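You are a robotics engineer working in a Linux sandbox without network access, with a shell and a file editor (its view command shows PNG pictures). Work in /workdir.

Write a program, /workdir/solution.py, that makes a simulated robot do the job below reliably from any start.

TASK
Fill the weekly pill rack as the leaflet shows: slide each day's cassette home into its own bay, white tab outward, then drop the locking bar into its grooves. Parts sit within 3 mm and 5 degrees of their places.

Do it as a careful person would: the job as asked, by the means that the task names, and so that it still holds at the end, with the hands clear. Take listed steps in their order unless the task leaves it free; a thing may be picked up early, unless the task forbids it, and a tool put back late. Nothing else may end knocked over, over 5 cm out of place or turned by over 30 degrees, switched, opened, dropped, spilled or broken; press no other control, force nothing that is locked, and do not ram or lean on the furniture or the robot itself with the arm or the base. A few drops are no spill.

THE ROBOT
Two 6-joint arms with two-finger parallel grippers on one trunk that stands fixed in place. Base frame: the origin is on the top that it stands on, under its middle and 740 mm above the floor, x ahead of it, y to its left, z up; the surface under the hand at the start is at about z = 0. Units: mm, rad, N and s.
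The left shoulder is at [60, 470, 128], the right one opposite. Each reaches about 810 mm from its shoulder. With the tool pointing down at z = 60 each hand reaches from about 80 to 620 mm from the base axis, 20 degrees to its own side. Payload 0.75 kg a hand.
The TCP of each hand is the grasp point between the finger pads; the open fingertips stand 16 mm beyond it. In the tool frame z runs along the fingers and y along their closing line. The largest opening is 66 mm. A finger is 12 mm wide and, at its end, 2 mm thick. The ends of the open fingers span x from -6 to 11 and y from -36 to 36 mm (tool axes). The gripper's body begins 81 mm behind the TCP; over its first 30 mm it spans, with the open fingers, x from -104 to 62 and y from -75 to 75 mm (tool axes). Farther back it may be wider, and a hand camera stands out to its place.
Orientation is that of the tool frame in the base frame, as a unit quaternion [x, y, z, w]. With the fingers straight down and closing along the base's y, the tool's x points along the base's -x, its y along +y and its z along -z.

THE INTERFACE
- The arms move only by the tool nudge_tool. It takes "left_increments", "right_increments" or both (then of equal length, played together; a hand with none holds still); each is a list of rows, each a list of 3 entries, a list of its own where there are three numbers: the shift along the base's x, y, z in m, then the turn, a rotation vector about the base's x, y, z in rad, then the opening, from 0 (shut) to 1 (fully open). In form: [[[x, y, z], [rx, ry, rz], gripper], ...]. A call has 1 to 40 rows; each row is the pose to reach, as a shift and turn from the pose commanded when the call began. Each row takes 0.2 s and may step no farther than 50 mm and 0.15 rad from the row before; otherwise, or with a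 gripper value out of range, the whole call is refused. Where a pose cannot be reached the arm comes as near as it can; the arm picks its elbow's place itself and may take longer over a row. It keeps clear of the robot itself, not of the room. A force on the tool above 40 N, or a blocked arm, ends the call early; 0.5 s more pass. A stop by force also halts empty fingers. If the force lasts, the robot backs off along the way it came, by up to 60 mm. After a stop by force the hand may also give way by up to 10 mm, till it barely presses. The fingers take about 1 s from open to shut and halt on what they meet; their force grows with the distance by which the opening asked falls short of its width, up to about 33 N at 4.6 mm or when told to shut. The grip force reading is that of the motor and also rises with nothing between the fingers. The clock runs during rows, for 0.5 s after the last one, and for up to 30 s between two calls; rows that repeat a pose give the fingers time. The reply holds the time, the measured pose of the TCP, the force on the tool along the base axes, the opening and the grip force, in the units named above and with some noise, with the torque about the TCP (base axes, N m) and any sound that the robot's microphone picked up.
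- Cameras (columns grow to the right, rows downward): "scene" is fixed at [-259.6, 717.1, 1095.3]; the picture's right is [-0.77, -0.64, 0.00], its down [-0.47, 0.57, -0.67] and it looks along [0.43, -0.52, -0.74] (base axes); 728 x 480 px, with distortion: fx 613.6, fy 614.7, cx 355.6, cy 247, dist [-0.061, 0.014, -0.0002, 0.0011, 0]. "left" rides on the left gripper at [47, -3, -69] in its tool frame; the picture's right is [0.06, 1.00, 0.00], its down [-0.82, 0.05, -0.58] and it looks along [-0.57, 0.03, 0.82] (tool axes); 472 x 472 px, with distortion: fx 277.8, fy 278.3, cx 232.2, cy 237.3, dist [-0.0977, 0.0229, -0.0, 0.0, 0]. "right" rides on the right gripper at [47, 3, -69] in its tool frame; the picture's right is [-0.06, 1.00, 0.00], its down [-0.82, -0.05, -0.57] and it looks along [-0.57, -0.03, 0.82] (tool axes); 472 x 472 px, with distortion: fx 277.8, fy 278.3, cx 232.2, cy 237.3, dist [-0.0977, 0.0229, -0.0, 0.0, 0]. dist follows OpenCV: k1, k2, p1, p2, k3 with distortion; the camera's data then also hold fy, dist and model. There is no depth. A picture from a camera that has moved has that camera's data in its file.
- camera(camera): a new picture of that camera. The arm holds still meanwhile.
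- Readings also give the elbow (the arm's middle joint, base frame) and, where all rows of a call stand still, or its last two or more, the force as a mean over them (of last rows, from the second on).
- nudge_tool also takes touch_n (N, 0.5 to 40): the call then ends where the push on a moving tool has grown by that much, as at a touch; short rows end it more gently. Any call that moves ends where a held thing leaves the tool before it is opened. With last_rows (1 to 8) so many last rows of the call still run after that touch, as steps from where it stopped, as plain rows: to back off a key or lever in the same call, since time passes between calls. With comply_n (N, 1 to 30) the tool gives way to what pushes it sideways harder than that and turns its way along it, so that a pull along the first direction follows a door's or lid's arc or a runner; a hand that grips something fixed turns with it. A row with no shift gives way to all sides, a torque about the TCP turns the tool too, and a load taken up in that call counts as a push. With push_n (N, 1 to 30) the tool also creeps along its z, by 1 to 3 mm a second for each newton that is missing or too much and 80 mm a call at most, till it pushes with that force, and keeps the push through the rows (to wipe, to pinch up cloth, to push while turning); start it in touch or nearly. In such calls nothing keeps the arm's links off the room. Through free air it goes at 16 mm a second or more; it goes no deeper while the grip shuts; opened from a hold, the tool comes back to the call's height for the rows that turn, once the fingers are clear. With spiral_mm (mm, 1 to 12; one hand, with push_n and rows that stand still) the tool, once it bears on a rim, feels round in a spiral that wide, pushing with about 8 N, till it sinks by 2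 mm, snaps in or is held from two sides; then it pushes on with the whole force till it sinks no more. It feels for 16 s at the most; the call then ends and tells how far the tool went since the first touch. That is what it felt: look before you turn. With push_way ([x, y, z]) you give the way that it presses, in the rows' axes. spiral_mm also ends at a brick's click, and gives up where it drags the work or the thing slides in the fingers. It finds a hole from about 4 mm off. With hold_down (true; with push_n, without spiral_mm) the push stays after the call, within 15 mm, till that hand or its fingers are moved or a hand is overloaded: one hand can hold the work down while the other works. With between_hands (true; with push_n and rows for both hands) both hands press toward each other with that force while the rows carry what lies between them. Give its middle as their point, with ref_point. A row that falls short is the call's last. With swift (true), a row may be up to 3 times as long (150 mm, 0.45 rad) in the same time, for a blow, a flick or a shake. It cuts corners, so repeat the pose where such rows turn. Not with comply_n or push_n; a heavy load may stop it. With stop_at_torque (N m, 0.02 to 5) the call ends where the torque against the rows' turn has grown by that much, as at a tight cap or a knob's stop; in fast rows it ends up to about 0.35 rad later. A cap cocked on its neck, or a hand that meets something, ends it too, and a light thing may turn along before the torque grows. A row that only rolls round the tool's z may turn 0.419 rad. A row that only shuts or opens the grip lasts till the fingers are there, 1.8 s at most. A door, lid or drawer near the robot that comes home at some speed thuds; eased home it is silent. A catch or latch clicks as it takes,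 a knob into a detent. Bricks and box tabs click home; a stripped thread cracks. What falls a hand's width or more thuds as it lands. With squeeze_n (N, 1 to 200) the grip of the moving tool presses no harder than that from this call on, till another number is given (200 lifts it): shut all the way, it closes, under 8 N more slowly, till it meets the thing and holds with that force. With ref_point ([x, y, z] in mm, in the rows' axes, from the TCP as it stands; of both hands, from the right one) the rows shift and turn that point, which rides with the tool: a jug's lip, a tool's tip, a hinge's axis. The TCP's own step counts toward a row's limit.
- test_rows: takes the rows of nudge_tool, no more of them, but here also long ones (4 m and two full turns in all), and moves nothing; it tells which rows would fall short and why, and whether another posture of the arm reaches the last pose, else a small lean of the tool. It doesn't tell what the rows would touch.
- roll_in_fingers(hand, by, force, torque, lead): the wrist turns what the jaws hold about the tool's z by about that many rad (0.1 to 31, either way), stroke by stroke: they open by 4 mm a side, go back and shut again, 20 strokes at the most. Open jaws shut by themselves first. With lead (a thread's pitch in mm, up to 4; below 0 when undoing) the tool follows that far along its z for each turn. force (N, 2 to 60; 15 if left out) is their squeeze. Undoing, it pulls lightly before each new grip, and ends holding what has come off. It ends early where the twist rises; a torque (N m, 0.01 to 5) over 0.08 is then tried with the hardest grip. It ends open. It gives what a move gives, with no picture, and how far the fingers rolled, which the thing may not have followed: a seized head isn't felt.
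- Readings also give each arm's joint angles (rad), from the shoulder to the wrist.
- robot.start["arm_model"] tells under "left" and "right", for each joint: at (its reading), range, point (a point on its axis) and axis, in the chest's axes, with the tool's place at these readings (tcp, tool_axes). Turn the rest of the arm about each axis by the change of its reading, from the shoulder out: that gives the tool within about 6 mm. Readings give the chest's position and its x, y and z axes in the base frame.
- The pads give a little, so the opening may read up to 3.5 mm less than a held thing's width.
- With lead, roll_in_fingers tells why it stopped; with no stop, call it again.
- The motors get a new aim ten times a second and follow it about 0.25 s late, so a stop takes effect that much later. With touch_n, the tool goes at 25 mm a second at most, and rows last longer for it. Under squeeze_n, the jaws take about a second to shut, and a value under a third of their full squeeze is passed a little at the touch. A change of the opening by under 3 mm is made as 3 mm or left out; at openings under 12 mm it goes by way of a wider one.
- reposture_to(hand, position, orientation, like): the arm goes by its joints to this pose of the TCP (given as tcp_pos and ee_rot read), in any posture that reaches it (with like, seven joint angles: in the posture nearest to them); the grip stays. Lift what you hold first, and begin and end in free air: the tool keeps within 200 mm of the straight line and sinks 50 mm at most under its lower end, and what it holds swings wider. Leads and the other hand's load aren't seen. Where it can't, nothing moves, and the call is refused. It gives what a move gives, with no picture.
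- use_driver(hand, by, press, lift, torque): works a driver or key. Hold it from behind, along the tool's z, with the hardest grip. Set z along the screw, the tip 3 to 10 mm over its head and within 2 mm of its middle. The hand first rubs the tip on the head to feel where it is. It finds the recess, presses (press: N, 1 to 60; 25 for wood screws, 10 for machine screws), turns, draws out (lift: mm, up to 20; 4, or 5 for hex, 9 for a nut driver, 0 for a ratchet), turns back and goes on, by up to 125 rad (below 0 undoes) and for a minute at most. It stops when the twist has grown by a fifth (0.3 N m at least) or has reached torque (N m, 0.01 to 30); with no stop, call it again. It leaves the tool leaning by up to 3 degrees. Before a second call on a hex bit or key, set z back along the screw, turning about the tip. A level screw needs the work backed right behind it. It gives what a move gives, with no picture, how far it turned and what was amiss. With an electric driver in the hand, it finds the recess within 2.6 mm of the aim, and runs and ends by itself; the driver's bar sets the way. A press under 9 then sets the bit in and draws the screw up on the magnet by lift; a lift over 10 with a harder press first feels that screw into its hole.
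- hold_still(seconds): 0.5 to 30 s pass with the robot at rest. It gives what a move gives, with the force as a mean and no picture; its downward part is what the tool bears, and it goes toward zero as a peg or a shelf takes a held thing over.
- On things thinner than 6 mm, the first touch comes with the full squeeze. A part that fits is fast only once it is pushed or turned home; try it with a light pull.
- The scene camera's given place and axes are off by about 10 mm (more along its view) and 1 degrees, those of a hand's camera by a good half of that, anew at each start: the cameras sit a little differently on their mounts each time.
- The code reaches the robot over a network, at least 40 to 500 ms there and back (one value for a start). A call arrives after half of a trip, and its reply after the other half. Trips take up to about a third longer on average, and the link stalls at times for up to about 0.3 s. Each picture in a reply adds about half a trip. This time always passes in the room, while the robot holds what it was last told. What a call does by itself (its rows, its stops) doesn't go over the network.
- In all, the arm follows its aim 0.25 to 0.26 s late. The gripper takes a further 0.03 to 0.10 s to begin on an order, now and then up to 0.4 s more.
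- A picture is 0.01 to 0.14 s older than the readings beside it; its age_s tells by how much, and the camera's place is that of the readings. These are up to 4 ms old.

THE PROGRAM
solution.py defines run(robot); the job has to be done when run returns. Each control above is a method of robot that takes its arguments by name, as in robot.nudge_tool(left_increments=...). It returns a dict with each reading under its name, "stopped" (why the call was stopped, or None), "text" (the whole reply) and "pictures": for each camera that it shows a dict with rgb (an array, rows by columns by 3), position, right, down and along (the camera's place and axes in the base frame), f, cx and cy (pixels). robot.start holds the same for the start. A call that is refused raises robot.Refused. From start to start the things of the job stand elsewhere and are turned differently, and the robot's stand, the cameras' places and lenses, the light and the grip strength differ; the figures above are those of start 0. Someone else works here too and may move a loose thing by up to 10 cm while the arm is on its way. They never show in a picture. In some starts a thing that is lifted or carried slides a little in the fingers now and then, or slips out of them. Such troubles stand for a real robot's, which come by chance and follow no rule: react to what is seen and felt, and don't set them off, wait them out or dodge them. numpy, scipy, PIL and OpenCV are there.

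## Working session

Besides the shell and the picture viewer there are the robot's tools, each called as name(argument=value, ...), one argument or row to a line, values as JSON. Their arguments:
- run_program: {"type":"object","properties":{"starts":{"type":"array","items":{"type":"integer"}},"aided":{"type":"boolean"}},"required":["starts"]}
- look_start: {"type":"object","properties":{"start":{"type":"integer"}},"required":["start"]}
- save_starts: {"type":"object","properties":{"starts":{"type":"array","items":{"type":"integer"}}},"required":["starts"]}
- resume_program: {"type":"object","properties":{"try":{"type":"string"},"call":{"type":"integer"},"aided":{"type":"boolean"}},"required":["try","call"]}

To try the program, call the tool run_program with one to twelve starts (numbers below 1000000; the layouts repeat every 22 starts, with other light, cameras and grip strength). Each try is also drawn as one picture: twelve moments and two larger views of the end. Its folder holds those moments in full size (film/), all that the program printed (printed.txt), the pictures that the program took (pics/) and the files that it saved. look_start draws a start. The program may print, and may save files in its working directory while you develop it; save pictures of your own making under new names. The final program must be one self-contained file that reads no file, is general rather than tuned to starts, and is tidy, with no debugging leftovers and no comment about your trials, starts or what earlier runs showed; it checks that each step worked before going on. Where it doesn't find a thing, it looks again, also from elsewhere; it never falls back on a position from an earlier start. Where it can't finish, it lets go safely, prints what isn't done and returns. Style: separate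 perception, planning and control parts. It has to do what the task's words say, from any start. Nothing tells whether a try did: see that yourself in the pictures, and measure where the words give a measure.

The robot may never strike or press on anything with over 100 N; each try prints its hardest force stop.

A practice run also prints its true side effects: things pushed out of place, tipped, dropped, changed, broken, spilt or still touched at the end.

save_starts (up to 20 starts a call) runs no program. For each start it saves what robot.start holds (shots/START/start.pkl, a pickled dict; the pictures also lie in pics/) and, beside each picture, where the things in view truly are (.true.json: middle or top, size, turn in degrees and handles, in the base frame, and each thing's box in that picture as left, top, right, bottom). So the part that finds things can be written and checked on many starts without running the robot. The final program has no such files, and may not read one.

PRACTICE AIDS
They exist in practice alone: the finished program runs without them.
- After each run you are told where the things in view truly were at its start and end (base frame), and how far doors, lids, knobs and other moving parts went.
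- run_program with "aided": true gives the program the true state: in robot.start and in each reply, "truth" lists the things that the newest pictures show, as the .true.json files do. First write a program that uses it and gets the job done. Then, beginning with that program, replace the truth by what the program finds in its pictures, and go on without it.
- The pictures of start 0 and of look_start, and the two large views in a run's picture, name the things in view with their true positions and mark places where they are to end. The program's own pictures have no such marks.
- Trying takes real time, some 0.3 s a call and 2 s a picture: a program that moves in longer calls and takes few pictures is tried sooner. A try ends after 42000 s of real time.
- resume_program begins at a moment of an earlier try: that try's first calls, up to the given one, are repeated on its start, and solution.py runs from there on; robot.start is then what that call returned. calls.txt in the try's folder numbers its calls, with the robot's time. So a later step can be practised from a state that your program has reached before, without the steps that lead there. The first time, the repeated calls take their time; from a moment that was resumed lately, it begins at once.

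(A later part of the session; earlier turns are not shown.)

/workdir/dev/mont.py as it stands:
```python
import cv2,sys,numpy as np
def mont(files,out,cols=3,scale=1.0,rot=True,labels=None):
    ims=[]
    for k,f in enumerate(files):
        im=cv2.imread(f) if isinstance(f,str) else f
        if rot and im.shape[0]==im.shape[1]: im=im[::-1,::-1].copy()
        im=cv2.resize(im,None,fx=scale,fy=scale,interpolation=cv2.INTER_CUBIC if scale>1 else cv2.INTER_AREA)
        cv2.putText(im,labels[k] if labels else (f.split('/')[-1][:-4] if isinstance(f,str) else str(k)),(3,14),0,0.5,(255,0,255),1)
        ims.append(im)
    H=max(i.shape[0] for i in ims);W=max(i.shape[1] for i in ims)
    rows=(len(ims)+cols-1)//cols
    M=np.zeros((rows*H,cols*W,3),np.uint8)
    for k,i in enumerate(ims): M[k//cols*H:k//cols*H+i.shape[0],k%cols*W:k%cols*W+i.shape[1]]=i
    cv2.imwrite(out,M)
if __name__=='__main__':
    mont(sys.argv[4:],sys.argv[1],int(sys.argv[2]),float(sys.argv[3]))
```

```bash
cd /workdir && cut -c1-160 src/20_models.in | grep -v '^    "[A-Za-z0-9!#$%&()*+;<=>?@^_`{|}~-]\{60,\}' ; cat src/30_fit.py
```

```text
# ======================================================================================
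# Object models
#
# Every thing has its origin on the table under its middle.  In the rack, y runs into
# the bays and x from Monday to Sunday; in a cassette, y runs from the tab to the nose.
# ======================================================================================

BAY_PITCH, RACK_TOP, FLOOR, CEILING = 32.0, 32.0, 6.0, 29.4
FLOOR_EDGE = 5.0  # the height at which the floor's rounded edge shows
APRON_EDGE, MOUTH, RACK_BACK = -65.8, -42.1, 65.5
RACK_HALF, COVER_HALF = 124.5, 113.2
POST_INSIDE, POST_FRONT, POST_BACK, POST_TOP = 114.0, -64.4, -45.6, 31.3
GROOVE, GROOVE_HALF, GROOVE_END = -55.0, 5.4, 122.0

CASSETTE_HALF, CASSETTE_TOP, RIM = 14.1, 22.0, 1.9
TAB_END, TAIL, LABEL_END, NOSE = -55.0, -47.8, -30.4, 55.0
TAB_HALF, TAB_LOW, TAB_TOP = 9.0, 2.0, 5.5
HOME = 8.0  # a cassette's origin along the bay when it is pushed home
HUES = dict(zip(DAYS, np.radians([2, 26, 48, 123, 180, 224, 273])))

BAR_HALF, ROD_HALF, ROD_TOP = 121.0, 5.1, 11.3
SIGN_HALF, SIGN_THICK, SIGN_LOW, SIGN_TOP = 23.6, 4.1, 28.7, 43.3

LEAFLET_HALF, LEAFLET_TOP, LEAFLET_FRONT, LEAFLET_LEAN = 210.0, 265.0, -98.0, np.radians(30)

# What is printed on the rack's cover and on the leaflet: packed bits, column by column.
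COVER_BITS = (
@PRINT@)
LEAFLET_BITS = (
@LEAFLET@)


def bay_x(day):
    return (DAYS.index(day) - 3) * BAY_PITCH


class Pattern:
    """A flat image on a thing, centred on the origin of `frame`, with rows along its y."""

    def __init__(self, frame, width, height, step):
        self.frame, self.step = frame, step
        self.half = np.array([width, height]) / 2
        self.x, self.y = np.meshgrid(*(np.arange(step / 2 - h, h, step) for h in self.half))
        self.image = np.zeros(self.x.shape, np.float32)

    def unpack(self, text):
        bits = np.unpackbits(np.frombuffer(zlib.decompress(base64.b64decode(text)), np.uint8))
        self.image[:] = bits[:self.image.size].reshape(self.image.T.shape).T

    def coarse(self, step):
        size = tuple(np.round(2 * self.half / step).astype(int))
        return cv2.GaussianBlur(cv2.resize(self.image, size, interpolation=cv2.INTER_AREA),
                                (0, 0), 1.0)


def cover_print():
    """How dark the ink is on the rack's cover, from 0 to 1."""
    ink = Pattern(shift(0, 12, RACK_TOP), 228, 110, 0.25)
    ink.unpack(COVER_BITS)
    ink.image[ink.y > -12] *= 0.75
    lines = (np.abs(ink.x % BAY_PITCH - BAY_PITCH / 2) < 0.25) & (np.abs(ink.x) < 100)
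    ink.image[lines & (np.abs(ink.y + 38.1) < 13.5)] = 0.36
    ink.image = cv2.GaussianBlur(ink.image, (0, 0), 0.8)
    return ink


def leaflet_print():
    face = shift(0, LEAFLET_FRONT, 6) @ turn(0, np.pi / 2 - LEAFLET_LEAN) @ shift(0, 148)
    ink = Pattern(face, 2 * LEAFLET_HALF, 296, 2.0)
    ink.unpack(LEAFLET_BITS)
    for x in (-200, -100, 0, 100, 200):
        ink.image[(np.abs(ink.x - x) < 1.5) & (ink.y > -53) & (ink.y < 121)] += 0.2
    for y in (-140, -54, 34, 120):
        ink.image[(np.abs(ink.y - y) < 1.5) & (np.abs(ink.x) < 201)] += 0.2
    return ink


def strip_pattern(frame, width, height, border):
    """A plain rectangle on empty ground."""
    strip = Pattern(frame, width + 2 * border, height + 2 * border, 1.0)
    strip.image[(np.abs(strip.x) < width / 2) & (np.abs(strip.y) < height / 2)] = 1
    return strip


def lid_pattern():
    """The coloured parts of a cassette's top."""
    middle = (TAIL + NOSE) / 2
    lid = strip_pattern(shift(0, middle, CASSETTE_TOP), 2 * CASSETTE_HALF, NOSE - TAIL, 6)
    along = lid.y + middle
    lid.image[(np.abs(lid.x) < CASSETTE_HALF - RIM) & (along > LABEL_END) & (along < NOSE - RIM)] = 0
    return lid


class Shape:
    """A thing's solid boxes, and sample points on the edges that show in pictures."""

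    def __init__(self, pattern=None, printed=False):
        self.pattern, self.printed = pattern, printed
        self.boxes = np.zeros((0, 2, 3))
        self.points, self.along, self.rising = np.zeros((3, 0, 3))
        self.faces = np.zeros((0, 2, 3))

    def add_box(self, corners):
        self.boxes = np.r_[self.boxes, [corners]]

    def skin(self):
        return np.concatenate([box_points(corners, 12) for corners in self.boxes])

    def add_edge(self, start, end, rising, faces=np.zeros((2, 3)), step=3.0):
        """`rising` points to the side with the higher picture value (zero if unknown).

        An edge with two face normals counts only while it lies on the silhouette.
        """
        start, end = np.array(start, float), np.array(end, float)
        length = np.linalg.norm(end - start)
        count = max(2, int(length / (step if length > 40 else step / 2)))
        inset = min(1.5 / length, 0.25)
        parts = np.linspace(inset, 1 - inset, count)[:, None]
        self.points = np.r_[self.points, start + parts * (end - start)]
        self.along = np.r_[self.along, [(end - start) / length] * count]
        self.rising = np.r_[self.rising, [rising] * count]
        self.faces = np.r_[self.faces, [faces] * count]

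    def add_silhouette(self, corners, outward):
        """A box with its outline; `outward` is +1 if it is darker than what is around it."""
        self.add_box(corners)
        for axis, sides in itertools.product(range(3), itertools.product((0, 1), repeat=2)):
            ends, faces = corners.copy(), np.zeros((2, 3))
            for k, (other, side) in enumerate(zip(((axis + 1) % 3, (axis + 2) % 3), sides)):
                ends[:, other], faces[k, other] = corners[side, other], 2 * side - 1
            self.add_edge(*ends, outward * faces.sum(0), faces)

    def add_frame(self, corners, outward):
        """A flat rectangle on a face, given as a box without thickness."""
        flat = [k for k in range(3) if corners[1, k] > corners[0, k]]
        for axis, side in itertools.product(flat, (0, 1)):
            ends = corners.copy()
            ends[:, axis] = corners[side, axis]
            self.add_edge(*ends, outward * (2 * side - 1) * np.eye(3)[axis])


def rack_shape():
    shape = Shape(cover_print(), printed=True)
    w, c = RACK_HALF, COVER_HALF
    shape.add_box(box((-w, w), (APRON_EDGE, RACK_BACK), (0, FLOOR_EDGE)))
    shape.add_box(box((-c, c), (MOUTH, RACK_BACK), (CEILING, RACK_TOP)))
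    shape.add_box(box((-c, c), (RACK_BACK - 2, RACK_BACK), (FLOOR, RACK_TOP)))
    shape.add_edge((-c, RACK_BACK, RACK_TOP), (c, RACK_BACK, RACK_TOP), -Y)
    shape.add_edge((-c, MOUTH, CEILING), (c, MOUTH, CEILING), Z)
    shape.add_edge((-w, APRON_EDGE, FLOOR_EDGE), (w, APRON_EDGE, FLOOR_EDGE), Y + Z)
    for x in (np.arange(8) - 3.5) * BAY_PITCH:
        shape.add_box(box((x - 0.9, x + 0.9), (MOUTH, RACK_BACK), (FLOOR, CEILING)))
        for s in (-1, 1):
            if abs(x + s) < c - 1:
                face = x + 0.9 * s
                shape.add_edge((face, MOUTH, FLOOR + 5), (face, MOUTH, CEILING - 1), -s * X)
    for s in (-1, 1):
        shape.add_edge((s * c, MOUTH, RACK_TOP), (s * c, RACK_BACK, RACK_TOP), -s * X)
        shape.add_edge((s * w, POST_BACK, FLOOR_EDGE), (s * w, RACK_BACK, FLOOR_EDGE), -s * X)
        add_post(shape, s)
    return shape


def add_post(shape, s):
    """The grey post on side s with its groove for the bar."""
    inner, outer, end = s * POST_INSIDE, s * RACK_HALF, s * GROOVE_END
    front, back = GROOVE - GROOVE_HALF, GROOVE + GROOVE_HALF
    height = (FLOOR, POST_TOP)
    shape.add_box(box((inner, outer), (POST_FRONT, front), height))
    shape.add_box(box((inner, outer), (back, POST_BACK), height))
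    shape.add_box(box((end, outer), (POST_FRONT, POST_BACK), height))
    for x, y, rising in ((inner, POST_FRONT, -s * X), (outer, POST_FRONT, s * X),
                         (inner, POST_BACK, -s * X)):
        shape.add_edge((x, y, FLOOR), (x, y, POST_TOP), rising)
    shape.add_edge((inner, POST_FRONT, FLOOR_EDGE), (outer, POST_FRONT, FLOOR_EDGE), -Y)
    shape.add_edge((inner, POST_BACK, POST_TOP), (outer, POST_BACK, POST_TOP), Y)
    shape.add_edge((outer, POST_FRONT, POST_TOP), (outer, POST_BACK, POST_TOP), s * X)


def cassette_shape():
    """Its edges are those of the coloured body, seen in the day's colour."""
    h = CASSETTE_HALF
    shape = Shape(strip_pattern(shift(0, (TAIL + NOSE) / 2, CASSETTE_TOP / 2), 34, 106, 10))
    shape.add_silhouette(box((-h, h), (TAIL, NOSE), (0, CASSETTE_TOP)), -1)
    shape.add_frame(box((RIM - h, h - RIM), (LABEL_END, NOSE - RIM), [CASSETTE_TOP] * 2), 1)
    shape.add_box(box((-TAB_HALF, TAB_HALF), (TAB_END, TAIL), (TAB_LOW, TAB_TOP)))
    shape.add_edge((-TAB_HALF, TAIL, TAB_TOP), (TAB_HALF, TAIL, TAB_TOP), Z)
    return shape


def bar_shape():
    """A rod that bears a sign on two legs; the sign has a white label on both faces."""
    shape = Shape(strip_pattern(shift(0, 0, ROD_TOP / 2), 2 * BAR_HALF, 13, 14))
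    shape.add_silhouette(box((-BAR_HALF, BAR_HALF), (-ROD_HALF, ROD_HALF), (0.6, ROD_TOP)), 1)
    shape.add_silhouette(box((-SIGN_HALF, SIGN_HALF), (-SIGN_THICK, SIGN_THICK),
                             (SIGN_LOW, SIGN_TOP)), 1)
    for s in (-1, 1):
        shape.add_silhouette(box((s * 14.7, s * 17.6), (-3.5, 3.5), (ROD_TOP, SIGN_LOW)), 1)
        shape.add_frame(box((-21.2, 21.2), [s * SIGN_THICK] * 2, (29.2, 41.7)), -1)
    return shape


def leaflet_shape():
    """The sheet on its stand, as a flight of steps."""
    shape = Shape(leaflet_print(), printed=True)
    for low in np.arange(0, LEAFLET_TOP, 19):
        front = LEAFLET_FRONT + low * np.tan(LEAFLET_LEAN)
        shape.add_box(box((-LEAFLET_HALF, LEAFLET_HALF), (front, -LEAFLET_FRONT), (low, low + 19)))
    return shape


def finger_outline(opening, side):
    return (FINGER_OUTLINE + (0, opening / 2, 0)) * (1, side, 1)


def finger_shape(opening):
    shape = Shape()
    for side in (-1, 1):
        root, far, near, flank = finger_outline(opening, side)
        shape.add_edge(root, far, -side * Y, step=2.0)
        shape.add_edge(far, near, -side * Y, step=2.0)
        shape.add_edge(near, flank, X + Z, step=2.0)
    return shape


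CASSETTE_LID = lid_pattern()
SHAPES = {RACK: rack_shape(), LEAFLET: leaflet_shape(), BAR: bar_shape(),
          **dict.fromkeys(DAYS, cassette_shape())}


# ======================================================================================
# Perception: fitting a shape to a picture of a hand camera
# ======================================================================================

GLARE = 0.3  # pixels


def sample(image, pixels):
    if pixels.size == 0:
        return np.zeros(pixels.shape[:-1], image.dtype)
    pixels = pixels.astype(np.float32)
    return cv2.remap(image, pixels[..., 0], pixels[..., 1], cv2.INTER_LINEAR,
                     borderMode=cv2.BORDER_REPLICATE)


def square(size):
    return np.ones((size, size), np.uint8)


class Lens:
    def __init__(self, picture):
        self.size = np.array(picture["rgb"].shape[1::-1])
        self.focal = np.array([picture["f"], picture.get("fy", picture["f"])])
        self.centre = np.array([picture["cx"], picture["cy"]])
        self.k1, self.k2 = picture.get("dist", (0.0, 0.0))[:2]
        self.rays, self.fine_rays = self._ray_grid(1), self._ray_grid(2)
        self.widest = (self.rays[..., :2] ** 2).sum(-1).max()
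        self.pinhole = np.c_[self.focal[0] * X, self.focal[1] * Y, np.r_[self.centre + 30, 1]]
        cells = np.dstack([*np.meshgrid(*map(np.arange, self.size + 60)), np.ones(self.size + 60)])
        self.bent = self.project(cells @ np.linalg.inv(self.pinhole).T).astype(np.float32)

    def _stretch(self, radius2):
        return 1 + self.k1 * radius2 + self.k2 * radius2**2

    def _ray_grid(self, fineness):
        axes = [(np.arange(n * fineness) + 0.5) / fineness - 0.5 for n in self.size]
        seen = (np.stack(np.meshgrid(*axes), -1) - self.centre) / self.focal
        ray = seen
        for _ in range(10):
            ray = seen / self._stretch((ray**2).sum(-1, keepdims=True))
        return np.dstack([ray, np.ones(ray.shape[:2])]).astype(np.float32)

    def project(self, points):
        """Pixels of points in the camera's frame; those behind it land far outside."""
        ray = points[..., :2] / np.maximum(points[..., 2:], 1e-3)
        radius2 = np.minimum((ray**2).sum(-1, keepdims=True), self.widest)
        return np.clip(ray * self._stretch(radius2) * self.focal + self.centre, -1e4, 1e4)

    def straighten(self, image):
        """The image as the pinhole would show it."""
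        return cv2.remap(image, self.bent, None, cv2.INTER_LINEAR)

    def inside(self, pixels, border=3):
        return ((pixels > border) & (pixels < self.size - 1 - border)).all(-1)

    def sensitivity(self, points, directions):
        """How far points move along picture directions with a small motion of their thing."""
        pixels = self.project(points)
        by_shift = np.stack([((self.project(points + 0.01 * axis) - pixels) * directions).sum(1)
                             for axis in (X, Y, Z)], 1) / 0.01
        return np.c_[by_shift, np.cross(points, by_shift)]


class View:
    """A picture of a hand camera, with the joint readings that go with it."""

    def __init__(self, hand, lens, model, picture, opening):
        self.hand, self.lens, self.model, self.opening = hand, lens, model, opening
        self.joints = model.built.backward(given_camera_pose(picture) @ inverse(model.given_mount))
        self.rgb = cv2.GaussianBlur(picture["rgb"].astype(np.float32), (0, 0), 0.7)
        self.grey = self.rgb.mean(2)
        self.blind = self.finger_mask()
        open_rgb = self.rgb[self.blind == 0]
        self.level = np.median(open_rgb.mean(1))
        self.white = np.median(open_rgb / (open_rgb.mean(1, keepdims=True) + 1), axis=0)
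        reddish = cv2.GaussianBlur(self.rgb @ np.float32([0.6, 0.3, 0.1]), (0, 0), 0.4)
        paper = cv2.morphologyEx(reddish, cv2.MORPH_CLOSE, square(17))
        self.ink = 1 - reddish / np.maximum(paper, 20)

    def days(self):
        """For each pixel, the number of the day whose colour it has, or -1."""
        hue, saturation, value = cv2.split(cv2.cvtColor(self.rgb / self.white, cv2.COLOR_RGB2HSV))
        nearest = np.cos(np.radians(hue)[..., None] - list(HUES.values())).argmax(2)
        return np.where((saturation > 0.22) & (saturation * value > 0.1 * self.level), nearest, -1)

    @property
    def camera(self):
        return self.model.camera(self.joints)

    def finger_mask(self):
        """1 where the fingers hide the view."""
        to_camera = inverse(self.model.mount)

        def beyond(a, b, inner):
            normal = np.cross(apply(to_camera, a), apply(to_camera, b))
            normal *= np.sign(normal @ apply(to_camera, inner))
            return self.lens.rays @ normal.astype(np.float32) > 0

        mask = False
        for side in (-1, 1):
            root, far, near, flank = finger_outline(self.opening, side)
            inner = (root + far + near + flank) / 4
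            wedge = beyond(far, near, inner) & beyond(near, flank, inner)
            mask |= beyond(root, far, inner) & (wedge | beyond(*FINGER_ROOT, root))
        return cv2.dilate(mask.astype(np.uint8), square(7))

    def colour(self, hue):
        """How strongly each pixel leans toward a hue; zero for white, grey and black."""
        weights = np.cos(hue - np.radians([0, 120, 240])) / self.white
        return self.rgb @ weights.astype(np.float32)

    def channel(self, name):
        return self.colour(HUES[name]) if name in DAYS else self.grey

    def unlike(self, points):
        """How far each pixel's colour is from the one seen at some points."""
        pixels = self.lens.project(points)
        colour = np.median(sample(self.rgb, pixels[None, self.lens.inside(pixels)])[0], axis=0)
        return np.linalg.norm(self.rgb - colour, axis=2) / np.float32(np.sqrt(3))

    def shows(self, pixels):
        return self.lens.inside(pixels) & (sample(self.blind, pixels[None])[0] == 0)


@dataclass
class Fit:
    """A thing's pose in the camera's frame, and how well the picture bears it out."""

    pose: np.ndarray
    information: np.ndarray
    seen: float = 0.0  # part of its edges that are in view
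    matched: float = 0.0  # part of those that were found
    likeness: float = 0.0  # of its print, if it has one
    roughness: float = 0.2  # how far the model may be from the real thing

    @property
    def merit(self):
        return self.matched + self.likeness

    def covariance(self):
        floor = carried(spread(self.roughness, self.roughness / 120), self.pose)
        return np.linalg.inv(0.1 * self.information + np.linalg.inv(spread(200, 1.0))) + floor


def covered(points, covers):
    """Which points in the camera's frame lie behind other things, given as (pose, boxes)."""
    hidden = np.zeros(len(points), bool)
    for where, boxes in covers:
        back = inverse(where)
        hidden |= behind_boxes(apply(back, points), back[:3, 3], boxes)
    return hidden


def edges_in_view(view, shape, where, covers=()):
    """Points, pixels, picture normals and expected signs of the visible edge samples."""
    eye = inverse(where)[:3, 3]
    facing = np.einsum("nkc,nc->nk", shape.faces, eye - shape.points)
    chosen = (facing.prod(1) <= 0) & ~behind_boxes(shape.points, eye, grown(shape.boxes, -0.15))
    points = apply(where, shape.points[chosen])
    pixels = view.lens.project(points)
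    along, rising = (view.lens.project(points + 0.5 * way[chosen] @ where[:3, :3].T) - pixels
                     for way in (shape.along, shape.rising))
    length = np.linalg.norm(along, axis=1)
    normals = np.c_[-along[:, 1], along[:, 0]] / (length[:, None] + 1e-9)
    signs = np.sign((rising * normals).sum(1))
    ok = view.shows(pixels) & (length > 0.08) & ~covered(points, covers)
    return points[ok], pixels[ok], normals[ok], signs[ok], ok.sum() / max(len(ok), 1)


def edge_offsets(view, image, pixels, normals, signs, reach):
    """Distance along each normal to the likeliest edge; NaN where there is none."""
    steps = np.arange(-reach - 1, reach + 1.01, 0.5)
    line = pixels[:, None] + steps[:, None] * normals[:, None]
    aside = normals[:, None, ::-1] * (-1.2, 1.2)
    profile = sum(sample(image, line + k * aside) for k in (-1, 0, 1)) / 3
    slope = (profile[:, 2:] - profile[:, :-2]) * signs[:, None] / view.level
    before, here, after = slope[:, :-2], slope[:, 1:-1], slope[:, 2:]
    peak = (here >= before) & (here > after) & (here > 0.015)
    peak &= sample(view.blind, line[:, 2:-2]) == 0
    merit = peak * np.sqrt(np.clip(here, 0, 0.15)) * np.exp(-1.4 * (steps[2:-2] / reach) ** 2)
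    best = np.arange(len(pixels)), merit.argmax(1)
    curve = np.minimum(before[best] - 2 * here[best] + after[best], -1e-9)
    offsets = steps[2:-2][best[1]] + 0.25 * (before[best] - after[best]) / curve
    return np.where(merit[best] > 0, offsets, np.nan)


def meet_plane(rays, plane):
    """Where a camera's rays meet a frame's x-y plane: the spots on it, and the rays' lengths."""
    camera = inverse(plane).astype(np.float32)
    ways = rays @ camera[:3, :3].T
    length = -camera[2, 3] / np.minimum(ways[..., 2], -1e-3)
    return ways[..., :2] * length[..., None] + camera[:2, 3], length


def print_residuals(view, ink, where, blur, covers):
    """Compare a print with the picture: sensitivities, residuals and likeness."""
    lens, plane = view.lens, where @ ink.frame
    spots, length = meet_plane(lens.rays, plane)
    on_print = (np.abs(spots) < ink.half - 1.5).all(2) & (length > 0) & (view.blind == 0)
    on_print = cv2.erode(on_print.astype(np.uint8), square(5))
    left, top, width, height = cv2.boundingRect(on_print)
    if min(width, height) < 10:
        return None
    part = np.s_[top:top + height, left:left + width]
    spots = meet_plane(lens.fine_rays[2 * top:2 * (top + height), 2 * left:2 * (left + width)],
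                       plane)[0]
    drawn = cv2.resize(sample(ink.image, (spots + ink.half) / ink.step - 0.5), (width, height),
                       interpolation=cv2.INTER_AREA)
    drawn = cv2.GaussianBlur(drawn, (0, 0), np.hypot(1.1, blur))
    usable = on_print[part].astype(np.float32)
    seen = view.ink[part] * usable
    if blur:
        seen = cv2.GaussianBlur(seen, (0, 0), blur)
    slope = np.dstack([cv2.Sobel(drawn, -1, 1, 0), cv2.Sobel(drawn, -1, 0, 1)]) / 8
    chosen = (usable > 0) & ((np.linalg.norm(slope, axis=2) > 0.012 / (1 + blur)) | (drawn > 0.1))
    points = (lens.rays[part][chosen] * length[part][chosen, None]).astype(float)
    free = ~covered(points, covers)
    if free.sum() < 100:
        return None
    drawn, seen = (v[chosen][free] - v[chosen][free].mean() for v in (drawn, seen))
    likeness = drawn @ seen / (np.linalg.norm(drawn) * np.linalg.norm(seen) + 1e-9)
    gain = max(likeness, 0.5) * seen.std() / drawn.std() + 1e-6
    return lens.sensitivity(points[free], slope[chosen][free]), seen / gain - drawn, likeness


def robust_step(terms, prior, drift):
    """The motion that best explains some residuals, and the information that they hold.

    A seventh unknown takes up the glare that shifts all edges toward their darker side.
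    """
    step = np.zeros(7)
    for _ in range(3):
        information, pull = np.diag([0] * 6 + [1 / GLARE**2]), np.r_[prior @ drift, 0]
        for slopes, misses, weight, scale in terms:
            weights = weight / (1 + ((misses + slopes @ step) / scale) ** 2)
            information += slopes.T @ (slopes * weights[:, None])
            pull += slopes.T @ (weights * misses)
        step = -np.linalg.solve(information + np.pad(prior, (0, 1)), pull)
    shared = information[6, :6]
    return step[:6], information[:6, :6] - np.outer(shared, shared) / information[6, 6]


def fit_shape(view, shape, image, guess, uncertainty, reach=6, covers=()):
    """Refine a pose in the camera's frame from coarse to fine, starting `reach` pixels off."""
    fit = Fit(guess, np.zeros((6, 6)))
    prior = np.linalg.inv(uncertainty)
    for radius in [r for r in (28, 20, 14, 10, 8, 6, 4, 3) if r <= reach] + [2, 2, 2]:
        points, pixels, normals, signs, fit.seen = edges_in_view(view, shape, fit.pose, covers)
        terms, blur = [], (radius - 2) / 2
        if len(points) >= 8:
            offsets = edge_offsets(view, image, pixels, normals, signs, radius)
            found = ~np.isnan(offsets)
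            fit.matched = np.sum(np.abs(offsets[found]) < 1.3) / len(offsets)
            slopes = np.c_[view.lens.sensitivity(points, normals), signs]
            terms.append((slopes[found], -offsets[found], 1.0, max(0.4, radius / 5)))
        printed = shape.printed and print_residuals(view, shape.pattern, fit.pose, blur, covers)
        fit.likeness = printed[2] if printed else 0.0
        if printed:
            terms.append((np.pad(printed[0], ((0, 0), (0, 1))), printed[1], 12 * (1 + blur) ** 2, 0.15))
        if not terms:
            return Fit(guess, np.zeros((6, 6)))
        step, fit.information = robust_step(terms, prior, to_motion(fit.pose @ inverse(guess)))
        fit.pose = from_motion(step) @ fit.pose
    return fit


def fit_thing(view, name, guess, uncertainty, reach=6, covers=()):
    image = view.channel(name)
    if name == BAR and np.linalg.norm(guess[:3, 3]) < 230:
        image = view.unlike(apply(guess, np.linspace((-90, 0, 6), (90, 0, 6), 40)))
    fit = fit_shape(view, SHAPES[name], image, guess, uncertainty, reach, covers)
    fit.roughness = {RACK: 0.2 if fit.seen > 0.35 else 0.5, LEAFLET: 3.0}.get(name, 0.7)
    return fit


def fit_fingers(view):
    """The tool's pose in its camera's frame, from the outline of the fingers."""
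    view.blind[:] = 0
    shape, guess = finger_shape(view.opening), inverse(view.model.mount)
    starts = [shift(x, y) @ guess for x, y in itertools.product((-4, 0, 4), repeat=2)]
    fits = [fit_shape(view, shape, view.grey, start, spread(4, 0.009), 20) for start in starts]
    return max(fits, key=lambda fit: fit.matched)
```

```bash
cd /workdir && cat dev/hook.py dev/rec.py dev/show.py dev/t8.py dev/t10.py dev/sum.py dev/replay.py dev/bench.py; ls runs | tail -8
```

```text
def _wrap(cls,n,show=None):
    f=getattr(cls,n)
    def g(self,*a,**k):
        d=' '.join(x if isinstance(x,str) else getattr(x,'hand','') for x in a)
        r=self.robot; old=r.tag; r.tag=n+' '+d; dbg('>',n,d,'call',len(r.log)-1)
        try: return f(self,*a,**k)
        except Trouble as e:
            if not hasattr(e,'told'): e.told=1; dbg('!! Trouble',e,'call',len(r.log)-1)
            raise
        finally: r.tag=old
    setattr(cls,n,g)
for _n in 'pick lay_down slide_in push_home seat_bar shift_rack check_bays stand_up'.split():
    if hasattr(Job,_n): _wrap(Job,_n)
_look=Job.look
def _l(self,arm):
    r=self.robot; before=set(self.world.poses); ih=arm.in_hand
    try: seen=_look(self,arm)
    finally: r.states[len(r.log)-1]=({h:m.errors for h,m in self.world.models.items()},dict(self.world.poses),self.world.jitter,arm.held,arm.in_hand,dict(self.depths))
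    s='  look#%d %s %s'%(len(r.log)-1,arm.hand[0],','.join(n[:3] for n in seen))
    if before-set(self.world.poses): s+=' LOST '+str(before-set(self.world.poses))
    if arm.held:
        s+=' slid '+str((to_motion(inverse(ih)@arm.in_hand)*[1,1,1,1e3,1e3,1e3]).round(1))
        if RACK in seen and not r.tag.startswith('lay'):
            w=self.in_rack(arm)
            if arm.held in DAYS: s+=' nose '+str((to_motion(w@shift(0,NOSE))*[1,1,1,1e3,1e3,1e3]-[bay_x(arm.held),MOUTH,FLOOR,0,0,0]).round(1))
            else: s+=' bar '+str((to_motion(w)*[1,1,1,1e3,1e3,1e3]-[0,GROOVE,POST_TOP,0,0,0]).round(1))
    dbg(s); return seen
Job.look=_l
_md=Job.measure_depth
def _m(self,day,*a):
    r=_md(self,day,*a); dbg('  depth',day,round(self.depths.get(day,-999),1),'rack',self.world.poses[RACK][:2,3].round(1),round(np.degrees(yaw_of(self.world.poses[RACK])),1)); return r
Job.measure_depth=_m
_ig=Watcher.in_grooves
def _g(self):
    w=_ig(self); dbg('  grooves',None if w is None else (to_motion(w)*[1,1,1,1e3,1e3,1e3]).round(1)); return w
Watcher.in_grooves=_g
_pr=print
def print(*a):
    dbg('PRINT',*a)
    if not str(a[0]).startswith('Trying'): _pr(*a)
def dbg(*a): _pr(*a,file=_dbg,flush=True)
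_run0=run
def run(robot):
    robot=Rec(robot)
    try: _run0(robot)
    finally: robot.save()
MOST_TROUBLES=8
import pickle as _pk
class Rec:
    def __init__(s,robot):
        s.r=robot; s.start=robot.start; s.log=[('start',{},robot.start)]; s.Refused=robot.Refused; s.tag=''; s.states={}
    def __getattr__(s,n):
        f=getattr(s.r,n)
        def g(**kw):
            o=f(**kw); s.log.append((n,dict(kw,tag=s.tag),o)); return o
        return g
    def save(s): _pk.dump(s.log,open('log.pkl','wb')); _pk.dump(s.states,open('states.pkl','wb'))
def tname(n):
    if 'rack' in n: return RACK
    if 'bar' in n: return BAR
    if 'leaflet' in n: return LEAFLET
    return n.split()[0].capitalize()
def truth_poses(tr):
    return {tname(t['name']):shift(0,0,t['foot_top_z'][0])@flat_pose(t['centre'][0],t['centre'][1],np.radians(t['yaw'])) for t in tr}
_dbg=open('dbg.txt','w')
def dbg(*a): print(*a,file=_dbg,flush=True)
np.set_printoptions(precision=2,suppress=True,linewidth=170)
# usage: show.py run scale call call ...
from tools import *
import glob
d=rundir(sys.argv[1])
L=pickle.load(open(d+'/log.pkl','rb')); S=pickle.load(open(d+'/states.pkl','rb')); st=L[0][2]
ims=[];lab=[]
for c in map(int,sys.argv[3:]):
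    h=L[c][1]['camera']; w=[o[h+'_grip_width'] for _,_,o in L[:c] if h+'_grip_width' in o][-1]
    E,P,jit,held,ih,depths=S[c]; m=ArmModel(st,h); m.set_errors(E[h])
    v=View(h,Lens(st['pictures'][h]),m,L[c][2]['pictures'][h],w); C=inverse(v.camera@from_motion(jit))
    items=[(SHAPES[n],C@p) for n,p in P.items()]
    if held: items.append((SHAPES[held],inverse(m.mount)@ih))
    if RACK in P: items+=[(SHAPES[n],C@P[RACK]@shift(bay_x(n),y,FLOOR)) for n,y in depths.items()]
    ims.append(draw(v,items)); lab.append(str(c))
mont(ims,'/workdir/v/a.png',min(len(ims),4),float(sys.argv[2])/2,labels=lab)
# usage: t8 run call name : details of the finder at a survey call
from replay import *
run,c,name=sys.argv[1],int(sys.argv[2]),sys.argv[3]
name={'rac':RACK,'loc':BAR,'lea':LEAFLET}.get(name) or [d for d in DAYS if d.startswith(name)][0]
d=rundir(run); L=pickle.load(open(d+'/log.pkl','rb')); st=L[0][2]
T=truth_poses(pickle.load(open('lay.pkl','rb'))[int(d.split('start')[1])%22])
M={h:ArmModel(st,h) for h in HANDS}; lens={h:Lens(st['pictures'][h]) for h in HANDS}; W=Map(M); wa=Watcher(W); w={h:66 for h in HANDS}; nf=0; items=[]
ft=sol.fit_thing
def spy(view,n,g,U,reach,covers):
    f=ft(view,n,g,U,reach,covers)
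    if n==name:
        e=lambda p:(to_motion(inverse(T[n])@W.camera()@p)*[1,1,1,1e3,1e3,1e3]).round()
        print('reach %d'%reach,e(g),e(f.pose),'%.2f %.2f %.2f'%(f.seen,f.matched,f.likeness),looks_like(view,n,f.pose,covers),'sur %.0f'%W.surprise(n,f) if n in W.poses else ''); items.append((SHAPES[n],f.pose))
    return f
for i,(nm,kw,o) in enumerate(L[:c+1]):
    for h in HANDS: w[h]=o.get(h+'_grip_width',w[h])
    if nm!='camera': continue
    h=kw['camera']; v=View(h,lens[h],M[h],o['pictures'][h],w[h]); nf+=1
    if nf<=6:
        W.begin_view(v); f=fit_fingers(v)
        if f.matched>.7: W.add_fingers(f)
        continue
    if i==c: sol.fit_thing=spy
    seen=wa.see(v)
print(seen)
mont([draw(v,items[:2])],'/workdir/v/a.png',1,.6,labels=[''])
from replay import *
L,S=load(sys.argv[1]); a,b=int(sys.argv[2]),int(sys.argv[3]); st=L[0][2]
for c in range(a,b+1):
    n,kw,o=L[c]
    if n=='camera':
        T=truth_poses(o['truth']) if 'truth' in o else {}
        print(c,'cam',{k[:3]:(to_motion(inverse(T[RACK])@T[k])*[1,1,1,0,0,57.3])[[0,1,2,5]].round(1).tolist() for k in T if k!=RACK and RACK in T and np.linalg.norm((T[k]-T[RACK])[:2,3])<150}, T[RACK][:2,3] if RACK in T else ''); continue
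    h='left' if 'left_increments' in kw else 'right'
    E,P,jit,held,ih,depths=S[max(k for k in S if k<c)]; m=ArmModel(st,h); m.set_errors(E[h])
    t=inverse(P[RACK])@m.tool(six_joints(o[h+'_joint angles']))
    print(c,h[0],len(kw.get(h+'_increments',[])),'tip',apply(t,[[-1,0,16],[9,0,16]]).round(1).tolist(),'w',o[h+'_grip_width'],'F',o[h+'_ft_force'],o['stopped'],o['text'][o['text'].find('sound'):][:60] if 'sound' in o['text'] else '')
# summary of runs: python dev/sum.py RUN [v]
import sys,glob,re,pickle
for d in sorted(glob.glob('/workdir/runs/'+sys.argv[1]+'*'),key=lambda d:(d.split('/')[-1][:3],int(d.split('start')[1]))):
    try: T=open(d+'/dbg.txt').read().split('\n')
    except OSError: continue
    seq=''; n=0
    for l in T:
        if l.startswith('> '):
            w=l.split(); k=w[1]
            seq+={'pick':' '+w[2][:2]+('' if k!='pick' else w[-3][0]),'lay_down':'L','slide_in':'S','push_home':'P','seat_bar':'B','shift_rack':' SHIFT','check_bays':' C'}.get(k,' '+k)
        if 'slid' in l and ('nose' in l or 'bar [' in l): seq+='.'
        if l.startswith('PRINT Trying'): seq+='!'
    print(d.split('/')[-1],seq)
    for l in T:
        if l.startswith('!!') or l.startswith('PRINT Gave'): print('    ',l[3:].replace('Trouble ',''))
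# offline replay of a logged run with the current sources; stops at call `upto`; returns the Job
from tools import *
import glob
class Stop(Exception): pass
class Fake:
    class Refused(Exception): pass
    def __init__(s,L,upto): s.L=L; s.i=0; s.start=L[0][2]; s.upto=upto
    def __getattr__(s,n):
        def g(**kw):
            if s.i>=s.upto or s.i+1>=len(s.L) or s.L[s.i+1][0]!=n: raise Stop(s.i)
            s.i+=1; return s.L[s.i][2]
        return g
def load(run):
    d=rundir(run)
    return pickle.load(open(d+'/log.pkl','rb')),pickle.load(open(d+'/states.pkl','rb'))
def at(run,c,prev=None):
    """view of call c with the map of the look before it"""
    L,S=load(run); st=L[0][2]
    h=L[c][1]['camera']; w=[o[h+'_grip_width'] for _,_,o in L[:c] if h+'_grip_width' in o][-1]
    E,P,jit,held,ih,depths=S[prev or max(k for k in S if k<c)]; m=ArmModel(st,h); m.set_errors(E[h])
    return View(h,Lens(st['pictures'][h]),m,L[c][2]['pictures'][h],w),P,ih
# feed recorded views (until first pick) to a fresh watcher, compare with truth
from replay import *
from multiprocessing import Pool
LAY=pickle.load(open('/workdir/dev/lay.pkl','rb'))
def one(d):
    L=pickle.load(open(d+'/log.pkl','rb')); st=L[0][2]; n=int(d.split('start')[1]); T=truth_poses(LAY[n%22])
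    M={h:ArmModel(st,h) for h in HANDS}; lens={h:Lens(st['pictures'][h]) for h in HANDS}; W=Map(M); wa=Watcher(W)
    w={h:66 for h in HANDS}; out=[]; nf=0; t0=time.time()
    for i,(nm,kw,o) in enumerate(L):
        for h in HANDS: w[h]=o.get(h+'_grip_width',w[h])
        if kw.get('tag','').startswith(('pick','shift')): break
        if nm!='camera' or kw['camera']=='scene': continue
        h=kw['camera']; v=View(h,lens[h],M[h],o['pictures'][h],w[h]); nf+=1
        if nf<=6:
            W.begin_view(v); f=fit_fingers(v)
            if f.matched>.7: W.add_fingers(f)
            continue
        exp=[]
        seen=wa.see(v); s=''
        for k in T:
            e=np.linalg.norm((W.poses[k]-T[k])[:2,3]) if k in W.poses else None
            a=abs(np.degrees(np.sin(yaw_of(W.poses[k])-yaw_of(T[k])) if k==BAR else 2*np.sin((yaw_of(W.poses[k])-yaw_of(T[k]))/2))) if k in W.poses else 0
            sh,_,dist=wa._share_in_view(k,inverse(W.camera())@(W.poses[k] if e is not None and e<50 else T[k]))
            if k in seen and (e>50 or a>12): s+=' BAD:%s(%d,%d)'%(k[:3],e,a)
            if k not in seen and sh>.75 and dist<520: s+=' miss:%s(%.1f,%d)'%(k[:3],sh,dist)
        if s: out.append('#%d%s'%(i,s))
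    err={k[:3]:int(np.linalg.norm((W.poses[k]-T[k])[:2,3])) if k in W.poses else None for k in T}
    return '%s %.1fs/view max %s %s | %s'%(d.split('/')[-1],(time.time()-t0)/nf,max(e for e in err.values() if e is not None),[k for k,e in err.items() if e is None],' '.join(out))
if __name__=='__main__':
    ds=[d for d in sorted(glob.glob('/workdir/runs/*')) if sys.argv[1]<=d.split('/')[-1][:3]<=sys.argv[2] and glob.glob(d+'/states.pkl')]
    with Pool(2) as p:
        for r in p.imap(one,ds): print(r,flush=True)
012_start0
013_start0
014_start0
014_start2
014_start7
015_start0
015_start2
015_start3
```

```bash
cd /workdir && python dev/sum.py 015.0 | cut -c1-220 | head -80
```

```text
(no output)
```

```bash
cd /workdir && cat dev/tools.py | cut -c1-200 | head -70; python dev/sum.py 015; sed -n 1,200p runs/015_start0/dbg.txt | cut -c1-170 | awk 'NR>8 && NR<60'
```

```text
import pickle,sys,cv2,numpy as np,time
sys.path.insert(0,'/workdir/dev')
import sol
from sol import *
from mont import mont
np.set_printoptions(precision=2,suppress=True,linewidth=170)
def tname(n):
    if 'rack' in n: return RACK
    if 'bar' in n: return BAR
    if 'leaflet' in n: return LEAFLET
    return n.split()[0].capitalize()
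def truth_poses(tr):
    return {tname(t['name']):shift(0,0,t['foot_top_z'][0])@flat_pose(t['centre'][0],t['centre'][1],np.radians(t['yaw'])) for t in tr}
def draw(view,items,scale=2,extra=None):
    im=np.clip(view.rgb[...,::-1],0,255).astype(np.uint8)
    im=cv2.resize(im,None,fx=scale,fy=scale,interpolation=cv2.INTER_CUBIC)
    for shape,where in items:
        _,px,_,_,_=edges_in_view(view,shape,where)
        for p in px:
            cv2.circle(im,tuple(np.round(((p+0.5)*scale-0.5)*16).astype(int)),10,(255,0,255),-1,cv2.LINE_AA,4)
    return im
def load_views(path,errors=None):
    L=pickle.load(open(path,'rb')); st=L[0][2]
    lens=Lens(st['pictures']['right']); M={h:ArmModel(st,h) for h in HANDS}
    if errors:
        for h in M: M[h].set_errors(errors[h])
    w={h:66 for h in HANDS}; out=[]
    for i,(n,kw,o) in enumerate(L):
        for h in HANDS: w[h]=o.get(h+'_grip_width',w[h])
        if n=='camera' and kw['camera'] in HANDS:
            h=kw['camera']; out.append((kw['tag'],(h,lens,M[h],o['pictures'][h],w[h]),truth_poses(o['truth']) if 'truth' in o else None))
    return out,M
def crop(view,items,centre,half,scale,raw=None):
    c=np.round(centre).astype(int); im=np.clip(view.rgb[...,::-1],0,255).astype(np.uint8) if raw is None else raw[...,::-1].copy()
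    A=np.array([[scale,0,scale*(half-c[0])],[0,scale,scale*(half-c[1])]],float)
    im=cv2.warpAffine(im,A,(2*half*scale,)*2,flags=cv2.INTER_CUBIC)
    for shape,where in items:
        for p in edges_in_view(view,shape,where)[1]:
            cv2.circle(im,tuple(np.round((A@np.r_[p,1])*16).astype(int)),14,(255,0,255),-1,cv2.LINE_AA,4)
    return im
def refine(params,build,data,iters=4,reach=2.5,verbose=True):
    """data: list of [view,image,pose,uncertainty]; params: names of sol constants"""
    for it in range(iters):
        shape=build(); D=[]
        for p in params:
            setattr(sol,p,getattr(sol,p)+1e-3); s2=build(); setattr(sol,p,getattr(sol,p)-1e-3)
            if len(s2.points)!=len(shape.points):
                setattr(sol,p,getattr(sol,p)-1e-3); s2=build(); setattr(sol,p,getattr(sol,p)+1e-3); D.append((shape.points-s2.points)/1e-3)
            else: D.append((s2.points-shape.points)/1e-3)
        D=np.array(D); H=np.eye(len(params))*.5; g=np.zeros(len(params)); res=[]
        for d in data:
            v,im,where,U=d[:4]; f=fit_shape(v,shape,im,where,U,3); d[2]=f.pose
            pts,px,nm,sg,_=edges_in_view(v,shape,f.pose)
            off=edge_offsets(v,im,px,nm,sg,reach*(2 if it==0 else 1)); k=~np.isnan(off); pts,nm,off=pts[k],nm[k],off[k]
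            idx=np.linalg.norm(apply(inverse(f.pose),pts)[:,None]-shape.points,axis=2).argmin(1)
            J=v.lens.sensitivity(pts,nm); Jp=np.einsum('nc,pnc->np',J[:,:3]@f.pose[:3,:3],D[:,idx])
            w=1/(1+(off/(2 if it<2 else .7))**2); A=J.T@(J*w[:,None])+np.linalg.inv(U)+(f.information if shape.printed else 0); Bm=J.T@(Jp*w[:,None])
            H+=Jp.T@(Jp*w[:,None])-Bm.T@np.linalg.solve(A,Bm); g+=Jp.T@(w*off)-(0 if shape.printed else Bm.T@np.linalg.solve(A,J.T@(w*off))); res+=list(np.abs(off))
        st=np.linalg.solve(H,g)
        for p,s in zip(params,st): setattr(sol,p,getattr(sol,p)+s)
    if verbose: print('median px %.2f'%np.median(res),{p:(round(float(getattr(sol,p)),2),round(float(e),2)) for p,e in zip(params,np.sqrt(np.diag(np.linalg.inv(H))))})
import glob
def rundir(r):
    """'015' or '015.3'"""
    return glob.glob('/workdir/runs/'+(r.replace('.','_start') if '.' in r else r+'*'))[0]
015_start0  MolS! Mol! MolS...P TulS......P WerS!L WerL WelS...P ThlS...P FrrL FrlS...P SalS...P SurL! SurL SulS....P CPP C lol!!! lol!!
     the Monday slipped out of the fingers call 39
     the Monday slipped out of the fingers call 54
     the rack is not where it was call 137
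     the Sunday slipped out of the fingers call 324
     the locking bar is not where it was call 436
     the locking bar is not where it was call 616
015_start2 ! MorS......P TulS...P WerS...P ThrS....P FrrS...P SalL SarS....P SurS.....P C lolL lorB....
015_start3  Mor!!!!!!!!!
     the fingers did not close on the Monday call 28
> pick Monday left  call 30
  look#32 l rac,Mon,Sat
> slide_in left Monday call 37
!! Trouble the Monday slipped out of the fingers call 39
PRINT Trying again: the Monday slipped out of the fingers.
  look#42 r rac,Thu,Mon,loc,Sat
> pick Monday left  call 42
  look#46 l rac,Mon,Sat
!! Trouble the Monday slipped out of the fingers call 54
PRINT Trying again: the Monday slipped out of the fingers.
  look#57 r rac,Mon,Sat,Thu
> pick Monday left  call 57
  look#61 l rac,Mon,Sat
> slide_in left Monday call 68
  look#70 l rac,Mon,Thu slid [-0.  -0.1 -0.2  9.   0.9 -2.4] nose [ -2.4 -12.1  36.4  -7.2 -13.  171.7]
  look#74 l rac,Mon slid [-0.   0.1  0.1  4.1  0.3 -1. ] nose [ -1.   -6.6   1.7 -17.   -2.7 168.3]
  look#76 l rac,Mon slid [-0.1  0.2  0.9 27.6  0.3  2.6] nose [ -0.8   7.1   1.2   5.8  -2.2 146. ]
  look#81 l rac,Tue
  depth Monday -67.2 rack [398.8   7.8] -79.4
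> push_home Monday call 81
  look#83 l rac,Tue,lea
  look#93 l rac
  depth Monday 7.3 rack [401.    8.2] -80.2
> pick Tuesday left  call 93
  look#95 l Tue
> slide_in left Tuesday call 100
  look#102 l rac,Tue slid [ 0.3 -0.2 -0.2  6.5  0.7 -6.6] nose [   0.5  -13.2   35.5  -11.4   16.5 -176.8]
  look#105 l rac,Tue slid [-0.1  0.2  0.   6.5  0.5 -2.3] nose [   2.3   -6.3    0.2  -16.1    5.5 -169.7]
  look#106 l rac,Tue slid [-0.1  0.2 -0.1  2.2  0.6 -2.6] nose [   2.4   -6.1    0.2  -14.     6.  -172.1]
  look#107 l rac,Tue slid [-0.   0.1 -0.1  1.1  0.1 -0.8] nose [   2.4   -6.     0.1  -12.9    5.9 -172.8]
  look#108 l rac,Tue slid [-0.  -0.  -0.   0.1  0.1 -0.1] nose [   2.4   -6.     0.1  -12.9    6.1 -172.8]
  look#110 l rac,Tue slid [ 0.   0.2  0.5 16.4  0.3 -0.2] nose [   0.1    5.9    1.1   -1.    -2.1 -139.9]
  look#115 l rac
  depth Tuesday -66.0 rack [400.8   8.1] -80.4
> push_home Tuesday call 115
  look#117 l rac,lea
  look#126 l rac
  depth Tuesday 7.1 rack [401.5   8.2] -80.6
> pick Wednesday right  call 126
  look#129 r Wed
> slide_in right Wednesday call 135
  look#137 r Wed slid [ 0.2  0.3  0.1  6.4  0.1 -3.9]
!! Trouble the rack is not where it was call 137
PRINT Trying again: the rack is not where it was.
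> lay_down right  call 137
  look#139 r Wed slid [-0.   0.3 -0.2  2.3  0.2 -1.4]
  look#144 r Wed
  look#147 l Sun,rac
> pick Wednesday right  call 147
  look#150 r Wed
> lay_down right  call 157
```

```bash
cd /workdir && python dev/show.py 015.0 0.8 126 137 147 436 && grep -n -A14 'pick locking' runs/015_start0/dbg.txt | cut -c1-120 | head -24; python dev/t10.py 015.0 126 137 | cut -c1-200
```

```text
177:> pick locking bar left  call 434
178-  look#436 l rac
179-!! Trouble the locking bar is not where it was call 436
180-PRINT Trying again: the locking bar is not where it was.
181-  look#438 l rac
182-  look#440 l rac
183-  look#443 r rac,lea
184-  look#445 r lea
185-  look#447 r 
186-  look#449 r 
187-  look#451 r 
188-  look#453 r 
189-  look#456 l rac
190-  look#458 l rac,lea
191-  look#460 l rac
--
265:> pick locking bar left  call 614
266-  look#616 l 
267-!! Trouble the locking bar is not where it was call 616
268-PRINT Trying again: the locking bar is not where it was.
269-  look#618 l rac
270-  look#620 l rac
271-  look#623 r rac,lea
272-  look#625 r lea
126 cam {'Mon': [-97.1, 7.3, 6.0, 0.0], 'Tue': [-63.7, 7.0, 6.0, 0.0]} [400.   9.]
127 l 18 tip [[-473.1, -32.6, 174.5], [-474.8, -42.5, 174.1]] w 65.7 F [4.9, -1.1, 2.4] None 
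128 r 9 tip [[331.4, -136.0, 49.3], [327.9, -145.4, 49.2]] w 65.9 F [-4.8, -3.4, 0.2] None 
129 cam {'Mon': [-97.1, 7.3, 6.0, 0.0], 'Tue': [-63.7, 7.0, 6.0, 0.0]} [400.   9.]
130 r 3 tip [[331.1, -135.5, 48.3], [327.5, -144.9, 48.2]] w 48.1 F [-5.4, -3.4, 0.3] None 
131 r 7 tip [[334.0, -138.2, 4.0], [330.4, -147.6, 4.1]] w 48.1 F [0.1, 1.4, 3.5] None 
132 r 4 tip [[331.0, -133.6, 4.8], [327.4, -143.0, 4.9]] w 48.1 F [-4.8, -3.1, -0.3] None 
133 r 4 tip [[330.2, -132.0, 4.4], [326.6, -141.3, 4.4]] w 48.1 F [-4.2, -3.6, 0.2] None 
134 r 3 tip [[329.4, -130.7, 4.4], [325.8, -140.0, 4.4]] w 27.1 F [-1.3, -0.9, -0.1] None 
135 r 5 tip [[328.5, -129.2, 40.1], [324.9, -138.6, 40.1]] w 27.1 F [0.2, -1.6, -4.8] None 
136 r 17 tip [[-20.3, -121.0, 31.3], [-18.7, -130.9, 31.5]] w 27.1 F [-4.9, -13.3, -1.2] None 
137 cam {'Mon': [-95.6, 6.2, 6.0, 0.0], 'Tue': [-63.6, 6.6, 6.0, 0.0]} [394. 144.]
```

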